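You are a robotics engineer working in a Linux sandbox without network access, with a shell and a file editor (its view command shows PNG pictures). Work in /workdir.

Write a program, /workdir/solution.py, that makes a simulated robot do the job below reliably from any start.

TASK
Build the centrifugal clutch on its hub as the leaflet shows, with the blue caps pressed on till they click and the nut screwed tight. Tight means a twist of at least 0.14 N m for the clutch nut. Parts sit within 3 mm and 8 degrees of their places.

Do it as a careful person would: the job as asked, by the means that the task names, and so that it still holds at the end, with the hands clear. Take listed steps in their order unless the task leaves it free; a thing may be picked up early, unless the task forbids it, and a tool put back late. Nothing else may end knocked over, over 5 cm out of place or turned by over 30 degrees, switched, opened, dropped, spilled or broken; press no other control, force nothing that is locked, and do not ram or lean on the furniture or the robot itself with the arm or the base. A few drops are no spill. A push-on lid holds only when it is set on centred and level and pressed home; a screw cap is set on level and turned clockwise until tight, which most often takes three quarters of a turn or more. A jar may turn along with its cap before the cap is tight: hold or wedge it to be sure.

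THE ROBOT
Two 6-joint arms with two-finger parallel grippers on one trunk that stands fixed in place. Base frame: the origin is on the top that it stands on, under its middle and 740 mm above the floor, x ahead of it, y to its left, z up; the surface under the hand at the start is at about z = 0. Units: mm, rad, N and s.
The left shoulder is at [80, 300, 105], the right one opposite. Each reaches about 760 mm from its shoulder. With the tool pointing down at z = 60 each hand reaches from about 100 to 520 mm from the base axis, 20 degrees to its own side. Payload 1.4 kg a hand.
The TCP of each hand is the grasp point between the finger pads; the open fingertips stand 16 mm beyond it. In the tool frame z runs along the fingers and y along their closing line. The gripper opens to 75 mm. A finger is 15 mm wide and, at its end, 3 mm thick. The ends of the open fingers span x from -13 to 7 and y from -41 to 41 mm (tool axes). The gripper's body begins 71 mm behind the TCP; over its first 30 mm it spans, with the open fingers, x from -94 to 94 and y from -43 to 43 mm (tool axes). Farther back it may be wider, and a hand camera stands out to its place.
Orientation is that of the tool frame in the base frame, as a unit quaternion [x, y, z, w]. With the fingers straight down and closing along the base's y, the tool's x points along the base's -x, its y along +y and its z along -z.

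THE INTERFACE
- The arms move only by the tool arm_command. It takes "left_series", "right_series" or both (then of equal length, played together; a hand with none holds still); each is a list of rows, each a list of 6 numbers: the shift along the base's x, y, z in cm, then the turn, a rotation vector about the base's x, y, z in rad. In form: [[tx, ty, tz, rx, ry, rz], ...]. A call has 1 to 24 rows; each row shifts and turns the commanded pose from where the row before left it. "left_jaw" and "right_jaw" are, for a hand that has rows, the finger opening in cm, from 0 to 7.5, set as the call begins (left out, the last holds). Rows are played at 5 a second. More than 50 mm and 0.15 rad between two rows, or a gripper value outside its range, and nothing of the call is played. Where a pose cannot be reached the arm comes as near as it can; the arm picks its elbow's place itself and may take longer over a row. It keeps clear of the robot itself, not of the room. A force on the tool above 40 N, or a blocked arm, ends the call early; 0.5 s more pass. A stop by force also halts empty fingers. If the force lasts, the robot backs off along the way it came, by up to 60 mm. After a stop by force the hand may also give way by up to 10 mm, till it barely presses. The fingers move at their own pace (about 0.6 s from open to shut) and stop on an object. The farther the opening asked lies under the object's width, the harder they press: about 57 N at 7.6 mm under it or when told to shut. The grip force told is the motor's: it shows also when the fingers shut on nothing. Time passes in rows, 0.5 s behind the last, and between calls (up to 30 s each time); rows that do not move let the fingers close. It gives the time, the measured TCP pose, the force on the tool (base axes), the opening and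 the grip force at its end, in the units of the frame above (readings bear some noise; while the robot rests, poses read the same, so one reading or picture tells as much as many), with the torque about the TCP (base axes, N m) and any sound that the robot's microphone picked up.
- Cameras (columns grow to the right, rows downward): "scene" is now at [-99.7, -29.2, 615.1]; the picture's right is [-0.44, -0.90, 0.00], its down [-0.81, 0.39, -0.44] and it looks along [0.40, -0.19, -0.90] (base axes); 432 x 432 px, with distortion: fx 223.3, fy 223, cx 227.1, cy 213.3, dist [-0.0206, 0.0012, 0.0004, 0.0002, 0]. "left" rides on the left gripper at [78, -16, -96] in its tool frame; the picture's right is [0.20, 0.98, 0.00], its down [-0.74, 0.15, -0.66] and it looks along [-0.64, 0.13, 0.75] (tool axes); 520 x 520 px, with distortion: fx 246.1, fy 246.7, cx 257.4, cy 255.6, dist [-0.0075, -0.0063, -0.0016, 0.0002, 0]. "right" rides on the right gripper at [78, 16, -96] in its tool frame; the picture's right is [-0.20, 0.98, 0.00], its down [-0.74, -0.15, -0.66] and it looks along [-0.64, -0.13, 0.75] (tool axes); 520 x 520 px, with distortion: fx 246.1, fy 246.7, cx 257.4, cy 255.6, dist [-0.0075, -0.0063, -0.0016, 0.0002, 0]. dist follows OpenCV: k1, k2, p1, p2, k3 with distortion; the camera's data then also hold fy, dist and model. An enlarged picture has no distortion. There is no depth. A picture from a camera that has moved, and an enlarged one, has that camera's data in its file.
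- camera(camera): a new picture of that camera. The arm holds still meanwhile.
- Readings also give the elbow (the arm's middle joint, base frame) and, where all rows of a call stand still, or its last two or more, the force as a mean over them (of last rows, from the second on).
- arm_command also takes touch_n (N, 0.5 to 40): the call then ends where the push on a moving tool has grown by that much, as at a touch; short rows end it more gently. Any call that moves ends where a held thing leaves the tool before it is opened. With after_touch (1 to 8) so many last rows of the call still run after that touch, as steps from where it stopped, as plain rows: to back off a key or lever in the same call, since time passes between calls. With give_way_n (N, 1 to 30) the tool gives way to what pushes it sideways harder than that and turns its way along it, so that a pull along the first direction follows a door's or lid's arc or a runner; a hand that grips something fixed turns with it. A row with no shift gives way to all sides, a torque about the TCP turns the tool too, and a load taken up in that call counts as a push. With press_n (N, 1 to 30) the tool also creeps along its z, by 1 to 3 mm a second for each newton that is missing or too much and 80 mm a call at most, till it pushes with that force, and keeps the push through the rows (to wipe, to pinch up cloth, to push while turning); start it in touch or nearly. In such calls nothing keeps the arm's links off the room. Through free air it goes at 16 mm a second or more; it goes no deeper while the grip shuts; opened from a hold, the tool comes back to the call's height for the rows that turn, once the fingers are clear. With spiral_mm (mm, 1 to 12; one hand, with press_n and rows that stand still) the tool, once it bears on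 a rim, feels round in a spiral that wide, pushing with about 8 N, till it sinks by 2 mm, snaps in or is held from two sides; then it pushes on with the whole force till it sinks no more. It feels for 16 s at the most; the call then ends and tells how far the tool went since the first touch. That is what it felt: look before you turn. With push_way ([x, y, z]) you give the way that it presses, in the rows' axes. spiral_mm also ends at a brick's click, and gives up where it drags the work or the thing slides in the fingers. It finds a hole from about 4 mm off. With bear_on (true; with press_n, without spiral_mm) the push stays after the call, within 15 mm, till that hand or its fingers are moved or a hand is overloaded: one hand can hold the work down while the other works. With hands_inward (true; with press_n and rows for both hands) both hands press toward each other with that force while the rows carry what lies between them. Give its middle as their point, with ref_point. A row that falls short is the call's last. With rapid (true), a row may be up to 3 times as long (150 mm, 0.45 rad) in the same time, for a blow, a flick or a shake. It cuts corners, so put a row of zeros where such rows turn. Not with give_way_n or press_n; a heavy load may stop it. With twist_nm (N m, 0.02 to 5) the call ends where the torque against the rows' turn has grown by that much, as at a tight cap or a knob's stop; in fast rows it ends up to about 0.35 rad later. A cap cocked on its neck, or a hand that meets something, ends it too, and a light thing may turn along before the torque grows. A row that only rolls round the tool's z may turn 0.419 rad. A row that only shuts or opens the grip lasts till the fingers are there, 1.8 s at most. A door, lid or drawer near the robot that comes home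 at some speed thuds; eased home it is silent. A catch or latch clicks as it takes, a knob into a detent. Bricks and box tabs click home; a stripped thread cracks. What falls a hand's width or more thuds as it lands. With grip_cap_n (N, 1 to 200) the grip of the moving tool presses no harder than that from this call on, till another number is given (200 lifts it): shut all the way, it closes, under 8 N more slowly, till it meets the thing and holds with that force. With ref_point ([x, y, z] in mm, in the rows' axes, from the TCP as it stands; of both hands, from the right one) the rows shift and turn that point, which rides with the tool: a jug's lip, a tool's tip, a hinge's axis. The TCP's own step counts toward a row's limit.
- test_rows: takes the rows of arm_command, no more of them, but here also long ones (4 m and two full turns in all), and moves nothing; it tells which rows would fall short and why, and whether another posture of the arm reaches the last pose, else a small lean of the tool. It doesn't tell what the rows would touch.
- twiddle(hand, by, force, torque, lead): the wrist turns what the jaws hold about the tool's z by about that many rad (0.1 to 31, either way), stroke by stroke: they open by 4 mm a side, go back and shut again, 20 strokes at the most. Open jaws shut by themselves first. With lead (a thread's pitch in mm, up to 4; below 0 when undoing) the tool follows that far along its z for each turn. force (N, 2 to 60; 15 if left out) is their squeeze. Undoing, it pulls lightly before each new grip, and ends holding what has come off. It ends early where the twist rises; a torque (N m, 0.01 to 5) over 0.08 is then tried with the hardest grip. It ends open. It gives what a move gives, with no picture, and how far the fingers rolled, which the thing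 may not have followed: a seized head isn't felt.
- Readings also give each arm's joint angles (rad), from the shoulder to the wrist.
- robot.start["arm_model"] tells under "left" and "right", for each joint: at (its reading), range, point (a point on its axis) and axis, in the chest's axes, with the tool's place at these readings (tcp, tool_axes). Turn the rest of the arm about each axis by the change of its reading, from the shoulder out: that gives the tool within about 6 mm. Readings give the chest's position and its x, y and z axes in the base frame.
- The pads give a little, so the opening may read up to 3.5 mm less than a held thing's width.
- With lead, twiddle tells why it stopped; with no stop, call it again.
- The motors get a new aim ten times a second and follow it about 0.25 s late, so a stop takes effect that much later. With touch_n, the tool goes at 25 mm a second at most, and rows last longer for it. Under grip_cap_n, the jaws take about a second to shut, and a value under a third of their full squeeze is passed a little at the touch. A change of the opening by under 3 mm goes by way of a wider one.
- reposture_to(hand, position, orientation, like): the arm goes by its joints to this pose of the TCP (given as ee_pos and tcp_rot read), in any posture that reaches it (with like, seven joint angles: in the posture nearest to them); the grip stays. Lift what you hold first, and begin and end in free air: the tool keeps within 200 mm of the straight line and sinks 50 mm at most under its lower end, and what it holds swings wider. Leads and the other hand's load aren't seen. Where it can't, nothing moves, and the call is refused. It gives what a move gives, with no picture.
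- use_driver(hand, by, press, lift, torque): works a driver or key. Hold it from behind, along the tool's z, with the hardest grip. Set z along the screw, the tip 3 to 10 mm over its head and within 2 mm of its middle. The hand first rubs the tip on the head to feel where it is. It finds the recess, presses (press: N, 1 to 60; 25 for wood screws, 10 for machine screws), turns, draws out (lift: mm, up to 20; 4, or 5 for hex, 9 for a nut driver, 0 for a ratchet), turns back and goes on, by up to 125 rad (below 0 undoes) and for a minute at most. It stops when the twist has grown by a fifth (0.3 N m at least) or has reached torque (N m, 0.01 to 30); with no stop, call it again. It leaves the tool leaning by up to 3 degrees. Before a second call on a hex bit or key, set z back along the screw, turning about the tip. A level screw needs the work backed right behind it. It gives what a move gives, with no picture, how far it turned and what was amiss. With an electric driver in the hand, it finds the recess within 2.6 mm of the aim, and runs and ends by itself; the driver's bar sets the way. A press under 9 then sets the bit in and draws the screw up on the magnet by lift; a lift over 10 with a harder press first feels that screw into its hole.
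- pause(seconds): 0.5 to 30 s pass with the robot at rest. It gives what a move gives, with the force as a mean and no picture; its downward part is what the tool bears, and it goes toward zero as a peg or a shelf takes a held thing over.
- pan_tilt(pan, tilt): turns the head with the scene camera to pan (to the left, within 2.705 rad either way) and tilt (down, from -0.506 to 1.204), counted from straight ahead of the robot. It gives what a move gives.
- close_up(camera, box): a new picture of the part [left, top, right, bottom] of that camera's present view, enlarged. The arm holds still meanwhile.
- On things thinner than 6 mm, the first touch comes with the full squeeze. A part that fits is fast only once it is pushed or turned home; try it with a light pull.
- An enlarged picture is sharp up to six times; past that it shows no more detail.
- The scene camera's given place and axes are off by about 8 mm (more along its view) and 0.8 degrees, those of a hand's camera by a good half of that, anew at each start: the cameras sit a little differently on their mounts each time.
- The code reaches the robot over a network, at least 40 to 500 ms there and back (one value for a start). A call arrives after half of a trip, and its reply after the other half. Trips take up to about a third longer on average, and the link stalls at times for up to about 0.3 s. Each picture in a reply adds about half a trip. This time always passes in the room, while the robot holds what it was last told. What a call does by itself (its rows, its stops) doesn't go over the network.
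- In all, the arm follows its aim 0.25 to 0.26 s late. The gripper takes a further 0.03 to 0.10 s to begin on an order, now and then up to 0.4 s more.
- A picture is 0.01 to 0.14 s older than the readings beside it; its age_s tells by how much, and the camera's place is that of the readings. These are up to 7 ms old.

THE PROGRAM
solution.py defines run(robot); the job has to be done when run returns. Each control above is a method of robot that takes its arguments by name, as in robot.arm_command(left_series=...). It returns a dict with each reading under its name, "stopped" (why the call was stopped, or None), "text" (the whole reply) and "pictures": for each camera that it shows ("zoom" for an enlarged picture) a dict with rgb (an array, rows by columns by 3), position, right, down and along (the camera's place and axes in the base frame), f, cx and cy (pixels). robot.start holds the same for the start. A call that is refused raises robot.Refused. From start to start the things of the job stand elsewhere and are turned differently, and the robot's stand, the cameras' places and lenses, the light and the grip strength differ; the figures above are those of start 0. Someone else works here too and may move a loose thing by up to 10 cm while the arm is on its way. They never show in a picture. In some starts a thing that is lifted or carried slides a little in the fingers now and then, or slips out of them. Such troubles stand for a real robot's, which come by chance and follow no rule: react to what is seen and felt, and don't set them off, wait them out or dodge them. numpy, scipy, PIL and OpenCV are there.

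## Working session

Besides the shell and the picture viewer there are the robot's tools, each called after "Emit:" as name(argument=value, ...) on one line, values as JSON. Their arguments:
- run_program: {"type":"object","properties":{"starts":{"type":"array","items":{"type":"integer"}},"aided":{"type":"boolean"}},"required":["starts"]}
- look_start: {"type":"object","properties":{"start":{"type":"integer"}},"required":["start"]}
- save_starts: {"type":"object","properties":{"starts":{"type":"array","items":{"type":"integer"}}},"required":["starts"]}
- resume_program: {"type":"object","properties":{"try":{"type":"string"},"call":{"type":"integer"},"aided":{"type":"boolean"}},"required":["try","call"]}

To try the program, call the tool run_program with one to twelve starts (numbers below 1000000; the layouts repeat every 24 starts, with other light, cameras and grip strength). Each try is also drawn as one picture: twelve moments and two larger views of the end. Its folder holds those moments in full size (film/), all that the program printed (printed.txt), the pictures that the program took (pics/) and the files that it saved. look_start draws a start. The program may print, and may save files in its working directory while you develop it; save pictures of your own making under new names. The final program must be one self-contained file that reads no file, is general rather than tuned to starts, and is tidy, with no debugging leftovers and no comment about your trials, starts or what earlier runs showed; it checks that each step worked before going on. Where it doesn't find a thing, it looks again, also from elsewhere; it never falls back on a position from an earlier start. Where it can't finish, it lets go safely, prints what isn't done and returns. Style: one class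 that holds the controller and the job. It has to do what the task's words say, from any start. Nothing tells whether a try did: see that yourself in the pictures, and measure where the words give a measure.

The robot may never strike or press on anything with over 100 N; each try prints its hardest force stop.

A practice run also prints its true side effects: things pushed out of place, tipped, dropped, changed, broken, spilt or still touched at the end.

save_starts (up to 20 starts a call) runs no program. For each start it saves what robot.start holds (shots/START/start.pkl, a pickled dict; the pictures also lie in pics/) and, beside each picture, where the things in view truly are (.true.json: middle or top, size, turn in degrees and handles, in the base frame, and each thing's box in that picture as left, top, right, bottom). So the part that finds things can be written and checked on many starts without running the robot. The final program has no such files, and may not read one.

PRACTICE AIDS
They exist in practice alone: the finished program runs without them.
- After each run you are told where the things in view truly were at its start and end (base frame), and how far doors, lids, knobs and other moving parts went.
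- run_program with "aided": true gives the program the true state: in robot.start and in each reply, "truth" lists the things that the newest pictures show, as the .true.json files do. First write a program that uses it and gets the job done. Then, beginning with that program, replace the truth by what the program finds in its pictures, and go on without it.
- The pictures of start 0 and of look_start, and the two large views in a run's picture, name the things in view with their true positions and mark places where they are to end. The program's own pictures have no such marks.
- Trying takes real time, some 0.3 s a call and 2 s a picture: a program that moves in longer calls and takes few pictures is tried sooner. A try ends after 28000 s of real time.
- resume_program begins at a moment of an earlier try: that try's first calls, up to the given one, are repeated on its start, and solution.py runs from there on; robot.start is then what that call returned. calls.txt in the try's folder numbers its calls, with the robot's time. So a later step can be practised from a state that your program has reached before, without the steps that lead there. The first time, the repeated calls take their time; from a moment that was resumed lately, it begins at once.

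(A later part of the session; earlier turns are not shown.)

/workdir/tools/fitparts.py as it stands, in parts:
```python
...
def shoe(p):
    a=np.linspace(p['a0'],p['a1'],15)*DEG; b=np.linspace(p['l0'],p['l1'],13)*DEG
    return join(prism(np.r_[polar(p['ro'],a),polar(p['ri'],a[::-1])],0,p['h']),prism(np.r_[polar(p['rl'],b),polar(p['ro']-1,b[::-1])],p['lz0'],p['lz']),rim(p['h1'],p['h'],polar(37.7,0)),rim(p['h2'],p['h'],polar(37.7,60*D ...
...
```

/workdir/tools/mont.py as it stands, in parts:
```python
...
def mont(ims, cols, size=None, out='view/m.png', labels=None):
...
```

Emit:
run_program(starts=[324,325,326,327,328,329,330,331,332,333,334,335])

```text
start 324: the program ran to its end; ended at 1170 s after 673 calls; force stops 0; side effects: none; picture: runs/066_start324/film.png
truly, at the start (base frame, mm): clutch shoe middle [137.0, 31.0, 8.0], turned -158.0 degrees; rubber damper middle [289.0, 313.0, 16.0], turned -23.0 degrees; clutch shoe middle [448.0, 138.0, 8.0], turned -111.0 degrees; bronze pivot bush middle [309.0, 157.0, 6.0], turned -175.0 degrees; rubber damper middle [414.0, 303.0, 7.0], turned -119.0 degrees; clutch shoe middle [502.0, -182.0, 8.0], turned 54.0 degrees; side plate middle [229.0, -111.0, 6.0], turned -133.0 degrees; needle bearing middle [395.0, -46.0, 24.0], turned 72.0 degrees; sprocket drum middle [374.0, -333.0, 24.0], turned 41.0 degrees; thrust washer middle [316.0, 240.0, 16.0], turned -95.0 degrees; blue retaining cap middle [360.0, 167.0, 5.0], turned 103.0 degrees; blue retaining cap middle [271.0, 440.0, 5.0], turned -164.0 degrees; clutch nut middle [340.0, -52.0, 8.0], turned 73.0 degrees; clutch leaflet middle [615.0, 130.0, 133.0], turned -90.0 degrees; cylinder head middle [445.0, -555.0, 12.0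], turned -90.0 degrees; gasket set carton middle [675.0, -430.0, 55.0], turned -94.0 degrees
truly, at the end (base frame, mm): bronze pivot bush middle [337.0, 96.0, 47.0], turned 143.0 degrees; rubber damper middle [346.0, 59.0, 46.0], turned 103.0 degrees; bronze pivot bush middle [319.0, 33.0, 47.0], turned -135.0 degrees; rubber damper middle [301.0, 107.0, 46.0], turned -99.0 degrees; clutch shoe middle [280.0, 57.0, 47.0], turned 150.0 degrees; bronze pivot bush middle [274.0, 80.0, 47.0], turned -165.0 degrees; rubber damper middle [283.0, 44.0, 46.0], turned -166.0 degrees; clutch shoe middle [313.0, 103.0, 47.0], turned 29.0 degrees; needle bearing middle [310.0, 70.0, 65.0], turned 127.0 degrees; sprocket drum middle [309.0, 70.0, 65.0], turned 134.0 degrees; thrust washer middle [310.0, 71.0, 91.0], turned 171.0 degrees; blue retaining cap middle [337.0, 96.0, 63.0], turned -173.0 degrees; blue retaining cap middle [274.0, 80.0, 63.0], turned -125.0 degrees; clutch nut middle [310.0, 70.0, 100.0], turned 142.0 degrees
Trying again: the cap is not where it was seen.
The clutch is built.

start 325: the program ran to its end; ended at 868 s after 592 calls; force stops 0; side effects: none; picture: runs/066_start325/film.png
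truly, at the start (base frame, mm): clutch shoe middle [173.0, -92.0, 8.0], turned -63.0 degrees; clutch shoe middle [435.0, -104.0, 8.0], turned 68.0 degrees; clutch shoe middle [393.0, -209.0, 8.0], turned -109.0 degrees; side plate middle [228.0, -382.0, 6.0], turned 23.0 degrees; needle bearing middle [128.0, 25.0, 24.0], turned -89.0 degrees; sprocket drum middle [434.0, -425.0, 24.0], turned -10.0 degrees; thrust washer middle [325.0, 107.0, 11.0], turned -125.0 degrees; blue retaining cap middle [305.0, 186.0, 14.0], turned -32.0 degrees; blue retaining cap middle [490.0, 238.0, 5.0], turned -26.0 degrees; blue retaining cap middle [276.0, 329.0, 5.0], turned 18.0 degrees; clutch nut middle [213.0, 126.0, 17.0], turned -92.0 degrees; hand cleaner tin middle [665.0, 320.0, 50.0], turned -100.0 degrees; clutch leaflet middle [607.0, -102.0, 133.0], turned -90.0 degrees; rusty recoil spring middle [570.0, 570.0, 7.0], turned -90.0 degrees; scrap tray middle [170.0, 565.0, 14.0], turned -90.0 degrees; gasket set carton middle [675.0, -580.0, 55.0], turned -94.0 degrees
truly, at the end (base frame, mm): sprocket drum middle [310.0, -81.0, 65.0], turned 104.0 degrees; thrust washer middle [310.0, -80.0, 91.0], turned 49.0 degrees; blue retaining cap middle [319.0, -116.0, 63.0], turned 121.0 degrees; blue retaining cap middle [337.0, -54.0, 63.0], turned -2.0 degrees; blue retaining cap middle [274.0, -70.0, 63.0], turned -169.0 degrees; clutch nut middle [310.0, -80.0, 100.0], turned 54.0 degrees
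Trying again: the cap is not where it was seen.
The clutch is built.

start 326: the program ran to its end; ended at 1001 s after 705 calls; force stops 0; side effects: none; picture: runs/066_start326/film.png
truly, at the start (base frame, mm): clutch shoe middle [414.0, 273.0, 8.0], turned 75.0 degrees; clutch shoe middle [47.0, 158.0, 8.0], turned -113.0 degrees; clutch shoe middle [357.0, 138.0, 8.0], turned 29.0 degrees; side plate middle [150.0, 45.0, 6.0], turned 101.0 degrees; needle bearing middle [449.0, 204.0, 24.0], turned -51.0 degrees; sprocket drum middle [373.0, 22.0, 24.0], turned 87.0 degrees; thrust washer middle [267.0, 517.0, 11.0], turned -68.0 degrees; clutch nut middle [379.0, 395.0, 8.0], turned -108.0 degrees; cylinder head middle [395.0, -305.0, 12.0], turned -90.0 degrees; thick head washer middle [295.0, -293.0, 19.0], turned -90.0 degrees; thick head washer middle [295.0, -341.0, 19.0], turned -90.0 degrees; finned cylinder middle [395.0, -422.0, 28.0], turned -90.0 degrees; thick head washer middle [295.0, -389.0, 19.0], turned -90.0 degrees; clutch leaflet middle [579.0, 320.0, 133.0], turned -90.0 degrees; copper head gasket middle [208.0, -310.0, 18.0], turned -90.0 degrees; gasket set carton middle [625.0, -180.0, 55.0], turned -94.0 degrees
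truly, at the end (base frame, mm): clutch shoe middle [230.0, 306.0, 47.0], turned 150.0 degrees; clutch shoe middle [286.0, 301.0, 47.0], turned -89.0 degrees; clutch shoe middle [264.0, 352.0, 47.0], turned 28.0 degrees; side plate middle [260.0, 320.0, 61.0], turned 151.0 degrees; sprocket drum middle [260.0, 320.0, 65.0], turned 105.0 degrees; thrust washer middle [260.0, 320.0, 91.0], turned -165.0 degrees; blue retaining cap middle [287.0, 346.0, 63.0], turned 81.0 degrees; blue retaining cap middle [224.0, 330.0, 63.0], turned -17.0 degrees; blue retaining cap middle [269.0, 284.0, 63.0], turned -89.0 degrees; clutch nut middle [260.0, 320.0, 100.0], turned 14.0 degrees
The clutch is built.

start 327: the program ran to its end; ended at 854 s after 639 calls; force stops 0; side effects: none; picture: runs/066_start327/film.png
truly, at the start (base frame, mm): bronze pivot bush middle [413.0, 94.0, 8.0], turned -87.0 degrees; clutch shoe middle [126.0, -81.0, 8.0], turned -119.0 degrees; rubber damper middle [308.0, 346.0, 7.0], turned -132.0 degrees; clutch shoe middle [377.0, -224.0, 8.0], turned 84.0 degrees; bronze pivot bush middle [141.0, 235.0, 8.0], turned -143.0 degrees; rubber damper middle [343.0, -134.0, 7.0], turned 159.0 degrees; clutch shoe middle [478.0, -119.0, 8.0], turned 88.0 degrees; side plate middle [276.0, -305.0, 6.0], turned -176.0 degrees; needle bearing middle [227.0, -11.0, 24.0], turned -13.0 degrees; sprocket drum middle [497.0, -327.0, 24.0], turned 95.0 degrees; thrust washer middle [252.0, 162.0, 11.0], turned -69.0 degrees; blue retaining cap middle [15.0, 176.0, 5.0], turned -18.0 degrees; blue retaining cap middle [397.0, 356.0, 5.0], turned 136.0 degrees; clutch nut middle [134.0, 153.0, 8.0], turned -116.0 degrees; hand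 cleaner tin middle [665.0, 370.0, 50.0], turned -100.0 degrees; clutch leaflet middle [629.0, -30.0, 133.0], turned -90.0 degrees
truly, at the end (base frame, mm): bronze pivot bush middle [337.0, -4.0, 47.0], turned -105.0 degrees; rubber damper middle [301.0, 7.0, 46.0], turned -167.0 degrees; sprocket drum middle [310.0, -30.0, 65.0], turned -166.0 degrees; thrust washer middle [310.0, -30.0, 91.0], turned 145.0 degrees; blue retaining cap middle [337.0, -4.0, 64.0], turned -168.0 degrees; clutch nut middle [310.0, -30.0, 100.0], turned -16.0 degrees
Trying again: the bush is not where it was seen.
The clutch is built.

start 328: the program ran to its end; ended at 877 s after 646 calls; force stops 0; side effects: none; picture: runs/066_start328/film.png
truly, at the start (base frame, mm): bronze pivot bush middle [258.0, 152.0, 17.0], turned 111.0 degrees; rubber damper middle [427.0, 115.0, 7.0], turned 151.0 degrees; clutch shoe middle [178.0, -266.0, 8.0], turned -84.0 degrees; bronze pivot bush middle [146.0, 235.0, 8.0], turned 43.0 degrees; rubber damper middle [329.0, -269.0, 7.0], turned 115.0 degrees; clutch shoe middle [188.0, 10.0, 8.0], turned 126.0 degrees; clutch shoe middle [471.0, 27.0, 8.0], turned 82.0 degrees; side plate middle [297.0, -422.0, 6.0], turned 37.0 degrees; needle bearing middle [324.0, 102.0, 33.0], turned -123.0 degrees; sprocket drum middle [453.0, -476.0, 24.0], turned -167.0 degrees; thrust washer middle [272.0, 42.0, 15.0], turned -88.0 degrees; blue retaining cap middle [333.0, 289.0, 5.0], turned -120.0 degrees; blue retaining cap middle [496.0, 143.0, 5.0], turned -123.0 degrees; blue retaining cap middle [438.0, -133.0, 5.0], turned -73.0 degrees; clutch nut middle [467.0, -69.0, 8.0], turned -172.0 degrees; hand cleaner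 tin middle [665.0, 270.0, 50.0], turned -100.0 degrees
truly, at the end (base frame, mm): rubber damper middle [283.0, -156.0, 46.0], turned 123.0 degrees; clutch shoe middle [281.0, -144.0, 47.0], turned 150.0 degrees; needle bearing middle [310.0, -130.0, 65.0], turned 20.0 degrees; sprocket drum middle [310.0, -130.0, 65.0], turned -136.0 degrees; thrust washer middle [311.0, -131.0, 91.0], turned 24.0 degrees; blue retaining cap middle [274.0, -120.0, 63.0], turned 63.0 degrees; blue retaining cap middle [319.0, -166.0, 63.0], turned -79.0 degrees; clutch nut middle [310.0, -130.0, 100.0], turned -146.0 degrees
Trying again: the washer is not where it was seen.
The clutch is built.

start 329: the program ran to its end; ended at 995 s after 643 calls; force stops 0; side effects: none; picture: runs/066_start329/film.png
truly, at the start (base frame, mm): bronze pivot bush middle [291.0, 163.0, 17.0], turned -135.0 degrees; rubber damper middle [194.0, 58.0, 6.0], turned -91.0 degrees; clutch shoe middle [197.0, -229.0, 8.0], turned -29.0 degrees; bronze pivot bush middle [241.0, 313.0, 8.0], turned -2.0 degrees; clutch shoe middle [190.0, -75.0, 8.0], turned -64.0 degrees; bronze pivot bush middle [446.0, -52.0, 8.0], turned 119.0 degrees; clutch shoe middle [195.0, -457.0, 8.0], turned -62.0 degrees; side plate middle [310.0, -442.0, 6.0], turned 80.0 degrees; needle bearing middle [428.0, -102.0, 24.0], turned -38.0 degrees; sprocket drum middle [448.0, -280.0, 24.0], turned -179.0 degrees; thrust washer middle [341.0, 54.0, 11.0], turned -93.0 degrees; blue retaining cap middle [413.0, -181.0, 5.0], turned 147.0 degrees; blue retaining cap middle [444.0, 81.0, 5.0], turned 86.0 degrees; clutch nut middle [476.0, -179.0, 8.0], turned 6.0 degrees; hand cleaner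 tin middle [665.0, 270.0, 50.0], turned -100.0 degrees; clutch leaflet middle [619.0, -108.0, 133.0], turned -89.0 degrees
truly, at the end (base frame, mm): bronze pivot bush middle [319.0, -167.0, 47.0], turned 172.0 degrees; rubber damper middle [283.0, -156.0, 46.0], turned 14.0 degrees; clutch shoe middle [280.0, -143.0, 47.0], turned 149.0 degrees; clutch shoe middle [329.0, -157.0, 47.0], turned -2.0 degrees; bronze pivot bush middle [274.0, -120.0, 47.0], turned 117.0 degrees; clutch shoe middle [313.0, -98.0, 47.0], turned 30.0 degrees; needle bearing middle [310.0, -130.0, 65.0], turned -22.0 degrees; sprocket drum middle [311.0, -130.0, 65.0], turned 164.0 degrees; thrust washer middle [310.0, -130.0, 91.0], turned -49.0 degrees; blue retaining cap middle [274.0, -120.0, 63.0], turned -114.0 degrees; blue retaining cap middle [319.0, -166.0, 63.0], turned 119.0 degrees; clutch nut middle [310.0, -130.0, 100.0], turned 40.0 degrees
Trying again: the right arm was stopped: stopped in row 9 (right hand): the held thing left the tool; the commanded pose is now the measured one.
The clutch is built.

start 330: the program ran to its end; ended at 829 s after 574 calls; force stops 0; side effects: none; picture: runs/066_start330/film.png
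truly, at the start (base frame, mm): clutch shoe middle [277.0, 32.0, 8.0], turned -29.0 degrees; rubber damper middle [427.0, 117.0, 7.0], turned 65.0 degrees; clutch shoe middle [118.0, 40.0, 8.0], turned -19.0 degrees; bronze pivot bush middle [293.0, 284.0, 8.0], turned -114.0 degrees; clutch shoe middle [374.0, 13.0, 8.0], turned 92.0 degrees; side plate middle [89.0, -110.0, 6.0], turned -162.0 degrees; needle bearing middle [444.0, 174.0, 24.0], turned 108.0 degrees; sprocket drum middle [356.0, -132.0, 24.0], turned 67.0 degrees; thrust washer middle [259.0, 373.0, 11.0], turned -86.0 degrees; blue retaining cap middle [504.0, 440.0, 5.0], turned -17.0 degrees; blue retaining cap middle [449.0, 442.0, 5.0], turned -15.0 degrees; clutch nut middle [418.0, 240.0, 8.0], turned 17.0 degrees; thick head washer middle [345.0, -443.0, 19.0], turned -90.0 degrees; cylinder head middle [445.0, -455.0, 12.0], turned -90.0 degrees; thick head washer middle [345.0, -491.0, 19.0], turned -90.0 degrees; copper head gasket middle [258.0, -460.0, 18.0], turned -90.0 degrees
truly, at the end (base frame, mm): rubber damper middle [283.0, 144.0, 46.0], turned 80.0 degrees; bronze pivot bush middle [274.0, 180.0, 47.0], turned -83.0 degrees; needle bearing middle [310.0, 170.0, 65.0], turned 67.0 degrees; sprocket drum middle [309.0, 170.0, 65.0], turned 105.0 degrees; thrust washer middle [311.0, 170.0, 91.0], turned -101.0 degrees; blue retaining cap middle [337.0, 196.0, 63.0], turned -43.0 degrees; blue retaining cap middle [319.0, 134.0, 63.0], turned -91.0 degrees; clutch nut middle [310.0, 170.0, 100.0], turned 158.0 degrees
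The clutch is built.

start 331: the program ran to its end; ended at 1020 s after 695 calls; force stops 0; side effects: none; picture: runs/066_start331/film.png
truly, at the start (base frame, mm): clutch shoe middle [362.0, -195.0, 8.0], turned 87.0 degrees; clutch shoe middle [416.0, -323.0, 8.0], turned -62.0 degrees; bronze pivot bush middle [416.0, 293.0, 8.0], turned 138.0 degrees; clutch shoe middle [174.0, -54.0, 8.0], turned 68.0 degrees; side plate middle [259.0, -238.0, 6.0], turned 171.0 degrees; needle bearing middle [76.0, 106.0, 24.0], turned -53.0 degrees; sprocket drum middle [207.0, -409.0, 24.0], turned -108.0 degrees; thrust washer middle [326.0, 145.0, 15.0], turned -57.0 degrees; blue retaining cap middle [321.0, 203.0, 14.0], turned 152.0 degrees; blue retaining cap middle [424.0, 126.0, 5.0], turned -107.0 degrees; clutch nut middle [440.0, -64.0, 8.0], turned -133.0 degrees; hand cleaner tin middle [665.0, 370.0, 50.0], turned -100.0 degrees; clutch leaflet middle [617.0, -18.0, 133.0], turned -88.0 degrees; gasket set carton middle [675.0, -530.0, 55.0], turned -94.0 degrees; cylinder head middle [445.0, -655.0, 12.0], turned -90.0 degrees; rusty recoil spring middle [570.0, 620.0, 7.0], turned -90.0 degrees
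truly, at the end (base frame, mm): clutch shoe middle [313.0, 2.0, 47.0], turned 29.0 degrees; bronze pivot bush middle [274.0, -20.0, 47.0], turned 105.0 degrees; rubber damper middle [283.0, -56.0, 46.0], turned 31.0 degrees; clutch shoe middle [280.0, -43.0, 47.0], turned 151.0 degrees; needle bearing middle [310.0, -30.0, 65.0], turned -29.0 degrees; sprocket drum middle [310.0, -31.0, 65.0], turned 14.0 degrees; thrust washer middle [311.0, -30.0, 91.0], turned -117.0 degrees; blue retaining cap middle [319.0, -66.0, 64.0], turned 106.0 degrees; blue retaining cap middle [274.0, -19.0, 64.0], turned -103.0 degrees; blue retaining cap middle [337.0, -4.0, 63.0], turned -20.0 degrees; clutch nut middle [310.0, -30.0, 100.0], turned -61.0 degrees
Trying again: no hand gets at a damper.
Trying again: the drum is not where it was seen.
The clutch is built.

start 332: the program ran to its end; ended at 1749 s after 889 calls; force stops 0; side effects: none; picture: runs/066_start332/film.png
truly, at the start (base frame, mm): bronze pivot bush middle [416.0, 331.0, 8.0], turned -140.0 degrees; clutch shoe middle [332.0, -189.0, 8.0], turned -1.0 degrees; clutch shoe middle [440.0, 170.0, 8.0], turned -147.0 degrees; bronze pivot bush middle [439.0, -74.0, 8.0], turned 36.0 degrees; rubber damper middle [277.0, 261.0, 16.0], turned -101.0 degrees; clutch shoe middle [172.0, -63.0, 8.0], turned -179.0 degrees; side plate middle [177.0, -206.0, 6.0], turned -21.0 degrees; needle bearing middle [154.0, 172.0, 24.0], turned 74.0 degrees; sprocket drum middle [419.0, -356.0, 24.0], turned 98.0 degrees; thrust washer middle [294.0, 175.0, 15.0], turned -91.0 degrees; blue retaining cap middle [400.0, -130.0, 5.0], turned -26.0 degrees; blue retaining cap middle [356.0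, 200.0, 14.0], turned -49.0 degrees; clutch nut middle [242.0, 68.0, 8.0], turned 84.0 degrees; hand cleaner tin middle [665.0, 370.0, 50.0], turned -100.0 degrees; clutch leaflet middle [605.0, 51.0, 133.0], turned -89.0 degrees; gasket set carton middle [675.0, -530.0, 55.0], turned -94.0 degrees
truly, at the end (base frame, mm): bronze pivot bush middle [274.0, -20.0, 47.0], turned 64.0 degrees; clutch shoe middle [313.0, 2.0, 47.0], turned 30.0 degrees; clutch shoe middle [435.0, 198.0, 19.0], turned 37.0 degrees; clutch shoe middle [337.0, -49.0, 47.0], turned -90.0 degrees; side plate middle [310.0, -30.0, 61.0], turned 30.0 degrees; needle bearing middle [310.0, -30.0, 65.0], turned 51.0 degrees; sprocket drum middle [309.0, -31.0, 65.0], turned -166.0 degrees; thrust washer middle [310.0, -30.0, 91.0], turned -105.0 degrees; blue retaining cap middle [274.0, -20.0, 63.0], turned 19.0 degrees; blue retaining cap middle [337.0, -4.0, 64.0], turned -33.0 degrees; blue retaining cap middle [319.0, -66.0, 63.0], turned -84.0 degrees; clutch nut middle [310.0, -30.0, 100.0], turned 159.0 degrees
Trying again: the left arm was stopped: stopped in row 10 (left hand): the held thing left the tool; the commanded pose is now the measured one.
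Trying again: no hand gets at a shoe.
Trying again: the fingers do not get round the shoe.
Trying again: the right arm was stopped: stopped in row 10 (right hand): the held thing left the tool; the commanded pose is now the measured one.
The clutch is built.

start 333: the program ran to its end; ended at 1023 s after 650 calls; force stops 0; side effects: none; picture: runs/066_start333/film.png
truly, at the start (base frame, mm): bronze pivot bush middle [262.0, 62.0, 17.0], turned -26.0 degrees; clutch shoe middle [202.0, -305.0, 8.0], turned -59.0 degrees; clutch shoe middle [422.0, -196.0, 8.0], turned 98.0 degrees; bronze pivot bush middle [425.0, -122.0, 8.0], turned -64.0 degrees; clutch shoe middle [171.0, -187.0, 8.0], turned 141.0 degrees; side plate middle [125.0, -454.0, 6.0], turned 32.0 degrees; needle bearing middle [413.0, 250.0, 24.0], turned 45.0 degrees; sprocket drum middle [320.0, -449.0, 24.0], turned 9.0 degrees; thrust washer middle [304.0, 71.0, 15.0], turned -54.0 degrees; blue retaining cap middle [281.0, 194.0, 14.0], turned -80.0 degrees; blue retaining cap middle [317.0, -234.0, 5.0], turned 27.0 degrees; clutch nut middle [452.0, 81.0, 8.0], turned -96.0 degrees; clutch leaflet middle [596.0, -122.0, 133.0], turned -90.0 degrees; hand cleaner tin middle [665.0, 270.0, 50.0], turned -100.0 degrees; rusty recoil spring middle [570.0, 520.0, 7.0], turned -90.0 degrees; scrap tray middle [170.0, 515.0, 14.0], turned -90.0 degrees
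truly, at the end (base frame, mm): needle bearing middle [310.0, -130.0, 65.0], turned 69.0 degrees; sprocket drum middle [310.0, -131.0, 65.0], turned 74.0 degrees; thrust washer middle [311.0, -130.0, 91.0], turned -106.0 degrees; clutch nut middle [310.0, -130.0, 100.0], turned 42.0 degrees
The clutch is built.

start 334: the program ran to its end; ended at 3734 s after 2476 calls; force stops 0; side effects: none; picture: runs/066_start334/film.png
truly, at the start (base frame, mm): clutch shoe middle [165.0, -275.0, 8.0], turned -154.0 degrees; rubber damper middle [338.0, 320.0, 7.0], turned 31.0 degrees; clutch shoe middle [464.0, -42.0, 8.0], turned -39.0 degrees; clutch shoe middle [415.0, -309.0, 8.0], turned -31.0 degrees; side plate middle [287.0, -564.0, 6.0], turned -31.0 degrees; needle bearing middle [311.0, 79.0, 33.0], turned 167.0 degrees; sprocket drum middle [447.0, -447.0, 24.0], turned 49.0 degrees; thrust washer middle [298.0, 30.0, 19.0], turned -90.0 degrees; clutch nut middle [152.0, -39.0, 8.0], turned -43.0 degrees; hand cleaner tin middle [665.0, 270.0, 50.0], turned -100.0 degrees; rusty recoil spring middle [570.0, 520.0, 7.0], turned -90.0 degrees; clutch leaflet middle [626.0, -91.0, 133.0], turned -90.0 degrees; scrap tray middle [170.0, 515.0, 14.0], turned -90.0 degrees; gasket set carton middle [675.0, -630.0, 55.0], turned -94.0 degrees
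truly, at the end (base frame, mm): clutch shoe middle [280.0, -144.0, 47.0], turned 150.0 degrees; side plate middle [310.0, -129.0, 61.0], turned 30.0 degrees; sprocket drum middle [311.0, -130.0, 65.0], turned 74.0 degrees; thrust washer middle [310.0, -129.0, 91.0], turned -66.0 degrees; blue retaining cap middle [274.0, -120.0, 63.0], turned -166.0 degrees; clutch nut middle [310.0, -130.0, 100.0], turned 34.0 degrees
Trying again: the damper is not where it was seen.
Trying again: the cap is not seen on its seat.
Trying again: no cap is to be seen.
Trying again: no cap is to be seen.
Trying again: no cap is to be seen.
Trying again: no cap is to be seen.
Trying again: no cap is to be seen.
Trying again: no cap is to be seen.
Trying again: no cap is to be seen.
Trying again: no cap is to be seen.
Trying again: no cap is to be seen.
Trying again: the cap does not go on.
The clutch is built.

start 335: the program ran to its end; ended at 1009 s after 705 calls; force stops 0; side effects: none; picture: runs/066_start335/film.png
truly, at the start (base frame, mm): bronze pivot bush middle [218.0, 209.0, 17.0], turned -169.0 degrees; clutch shoe middle [153.0, -255.0, 8.0], turned 88.0 degrees; rubber damper middle [397.0, 143.0, 6.0], turned -91.0 degrees; clutch shoe middle [267.0, -342.0, 8.0], turned 106.0 degrees; bronze pivot bush middle [310.0, 295.0, 8.0], turned 149.0 degrees; rubber damper middle [418.0, -122.0, 7.0], turned -86.0 degrees; clutch shoe middle [358.0, -338.0, 8.0], turned 78.0 degrees; side plate middle [132.0, -459.0, 6.0], turned 29.0 degrees; needle bearing middle [283.0, 240.0, 11.0], turned 0.0 degrees; sprocket drum middle [433.0, -523.0, 24.0], turned -151.0 degrees; thrust washer middle [293.0, 76.0, 15.0], turned -74.0 degrees; blue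 retaining cap middle [182.0, -135.0, 5.0], turned 180.0 degrees; blue retaining cap middle [178.0, -90.0, 5.0], turned -64.0 degrees; blue retaining cap middle [473.0, 40.0, 5.0], turned 28.0 degrees; clutch nut middle [446.0, 240.0, 8.0], turned 28.0 degrees; clutch leaflet middle [613.0, -125.0, 133.0], turned -91.0 degrees
truly, at the end (base frame, mm): needle bearing middle [310.0, -130.0, 65.0], turned 137.0 degrees; sprocket drum middle [310.0, -130.0, 65.0], turned -136.0 degrees; thrust washer middle [310.0, -130.0, 91.0], turned -47.0 degrees; clutch nut middle [310.0, -130.0, 100.0], turned 40.0 degrees
The clutch is built.
```

```bash
cd /workdir; for r in 329 332; do echo $r; grep -E "camera" runs/066_start$r/calls.txt | awk '{printf "%s:%d ", $1,$2}'; echo; ls runs/066_start$r/pics | grep png | grep -v zoom | tr '\n' ' '; echo; ls runs/066_start$r/pics | grep zoom.png | tail -1; ls runs/066_start$r/pics | grep -c png; done; ls runs/066_start334/pics | grep -c png; ls runs/066_start334/pics | grep png | sort -n | tail -1; cat tools/mont.py
```

```text
329
6:10 8:13 15:22 154:220 181:263 292:423 
000_left.png 000_right.png 000_scene.png 008_scene.png 010_scene.png 017_scene.png 180_left.png 210_left.png 330_scene.png 
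688_zoom.png
242
332
6:11 8:14 13:22 257:423 274:470 281:487 291:514 308:560 316:575 322:591 329:608 338:633 344:649 352:673 360:697 364:710 371:728 377:748 383:767 388:781 394:799 401:820 411:846 419:869 437:912 649:1283 666:1302 693:1357 
000_left.png 000_right.png 000_scene.png 008_scene.png 010_scene.png 015_scene.png 295_scene.png 313_right.png 320_right.png 331_scene.png 349_right.png 357_right.png 364_right.png 371_right.png 381_left.png 387_left.png 396_right.png 404_left.png 409_left.png 416_left.png 423_right.png 429_right.png 434_right.png 441_right.png 448_right.png 459_right.png 467_right.png 486_scene.png 704_scene.png 721_left.png 749_right.png 
940_zoom.png
389
1558
2538_zoom.png
import cv2, numpy as np, sys
def mont(ims, cols, size=None, out='view/m.png', labels=None):
    ims=[cv2.imread(i) if isinstance(i,str) else i.copy() for i in ims]
    if size: ims=[cv2.resize(i,(int(size*i.shape[1]/max(i.shape)),int(size*i.shape[0]/max(i.shape))),interpolation=cv2.INTER_AREA if i.shape[1]>size else cv2.INTER_CUBIC) for i in ims]
    h=max(i.shape[0] for i in ims); w=max(i.shape[1] for i in ims)
    rows=(len(ims)+cols-1)//cols
    M=np.zeros((rows*h,cols*w,3),np.uint8)
    for k,i in enumerate(ims):
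        if labels: cv2.putText(i,str(labels[k]),(3,14),0,0.45,(0,255,255),1)
        M[k//cols*h:k//cols*h+i.shape[0],k%cols*w:k%cols*w+i.shape[1]]=i
    cv2.imwrite(out,M)
if __name__=='__main__':
    f=sys.argv[3:]
    mont(f,int(sys.argv[1]),int(sys.argv[2]),labels=[x.split('/')[-1][:-4] for x in f])
```

```bash
cd /workdir && cat > tools/pp.sh <<'E'
#!/bin/bash
# pp.sh run first last cols size [pattern]: montage of the program's own pictures
cd /workdir; python3 tools/mont.py $4 $5 $(ls runs/$1/pics | grep png | grep -E "${6:-.}" | sort -n | awk -F_ -v a=$2 -v b=$3 -v d=runs/$1/pics/ '$1+0>=a && $1+0<=b {print d $0}')
E
chmod +x tools/pp.sh; tools/pp.sh 066_start329 346 385 4 300; cp view/m.png view/a.png; tools/pp.sh 066_start332 434 560 7 200 "right|left|4[6-9][0-9]_zoom|5.._zoom"; ls runs/066_start332/pics | grep png | sort -n | awk -F_ '$1>=434 && $1<=560' | tr '\n' ' ' | sed 's/_zoom.png//g'
```

```text
434_right.png 435 436 437 438 441_right.png 442 443 444 445 446 448_right.png 449 450 451 452 453 454 455 459_right.png 460 461 462 463 464 465 467_right.png 468 469 470 471 472 475 477 486_scene.png 487 488 489 490 491 492 493 494 495 496 497 498 499 500 501 503 506 513 521 523 527 530 531 534 535 547 548 551 553 560 
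```

View /workdir/view/a.png

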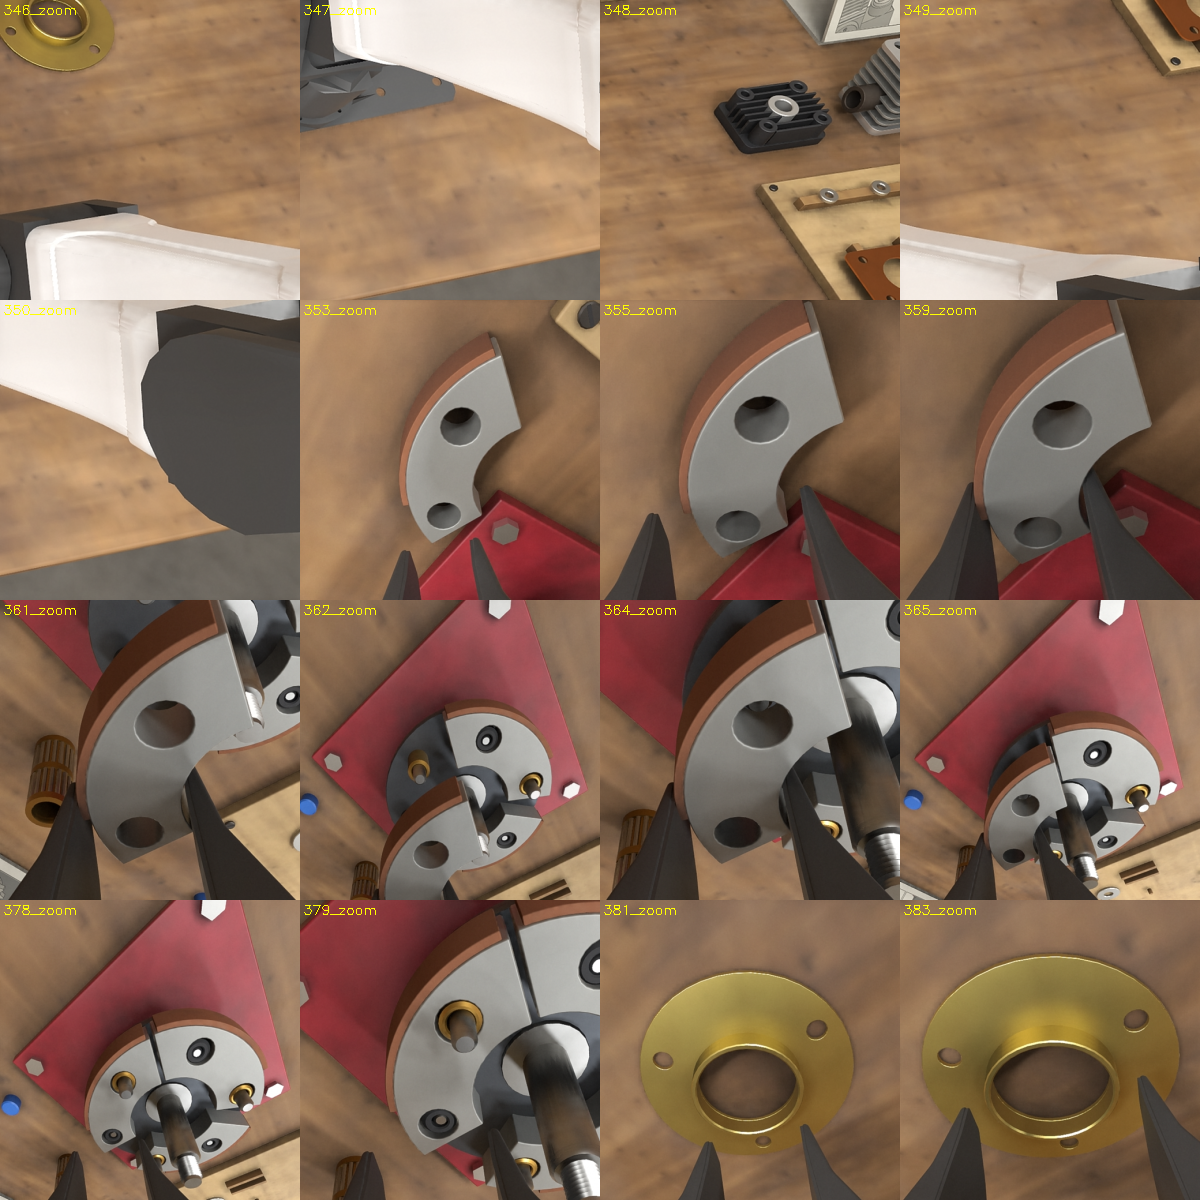

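View /workdir/view/m.png

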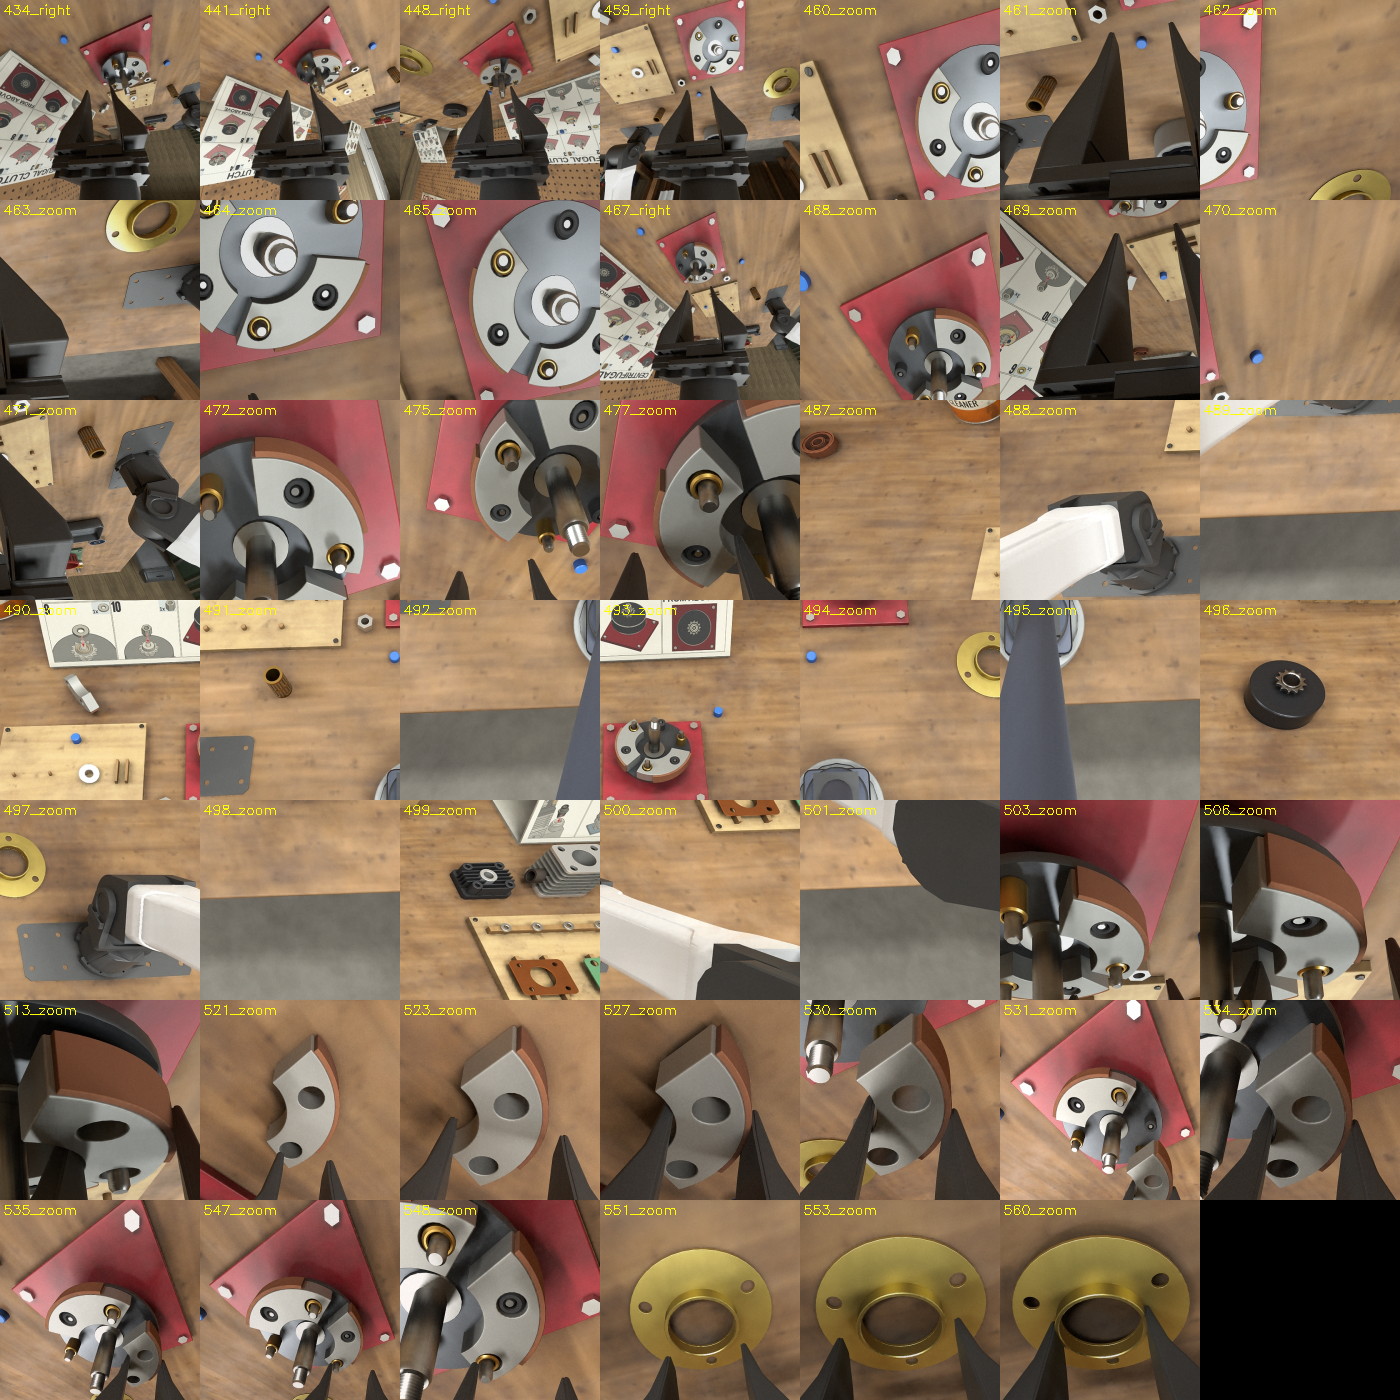

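```bash
cd /workdir
grep -E "camera" runs/066_start334/calls.txt | awk '{printf "%s ", $1}' | cut -c1-90; echo; grep -E "camera" runs/066_start334/calls.txt | tail -12 | awk '{printf "%s ", $1}'; echo; ls runs/066_start334/pics | grep png | grep -v zoom | sort -n | head -22 | tr '\n' ' '; echo; ls runs/066_start334/pics | grep png | grep -v zoom | sort -n | tail -12 | tr '\n' ' '
```

```text
6 8 13 114 179 204 226 495 511 518 526 532 539 546 554 561 569 574 580 586 592 600 606 613

2135 2140 2149 2165 2174 2180 2184 2190 2197 2205 2214 2221 
000_left.png 000_right.png 000_scene.png 007_scene.png 009_scene.png 014_scene.png 131_scene.png 202_right.png 229_left.png 254_right.png 536_scene.png 552_right.png 559_right.png 567_right.png 574_right.png 581_right.png 588_left.png 597_right.png 604_right.png 612_left.png 618_right.png 624_right.png 
2203_right.png 2208_left.png 2217_scene.png 2233_right.png 2242_right.png 2248_right.png 2252_right.png 2258_right.png 2265_left.png 2273_right.png 2282_left.png 2289_right.png 
```

```bash
cd /workdir && d=runs/066_start334/pics; python3 tools/mont.py 6 230 $(ls $d | grep png | sort -n | awk -F_ -v d=$d/ '($1>=508 && $1<=535) || ($1>=2289 && $1<=2335) {print d $0}')
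```

```text
(no output)
```

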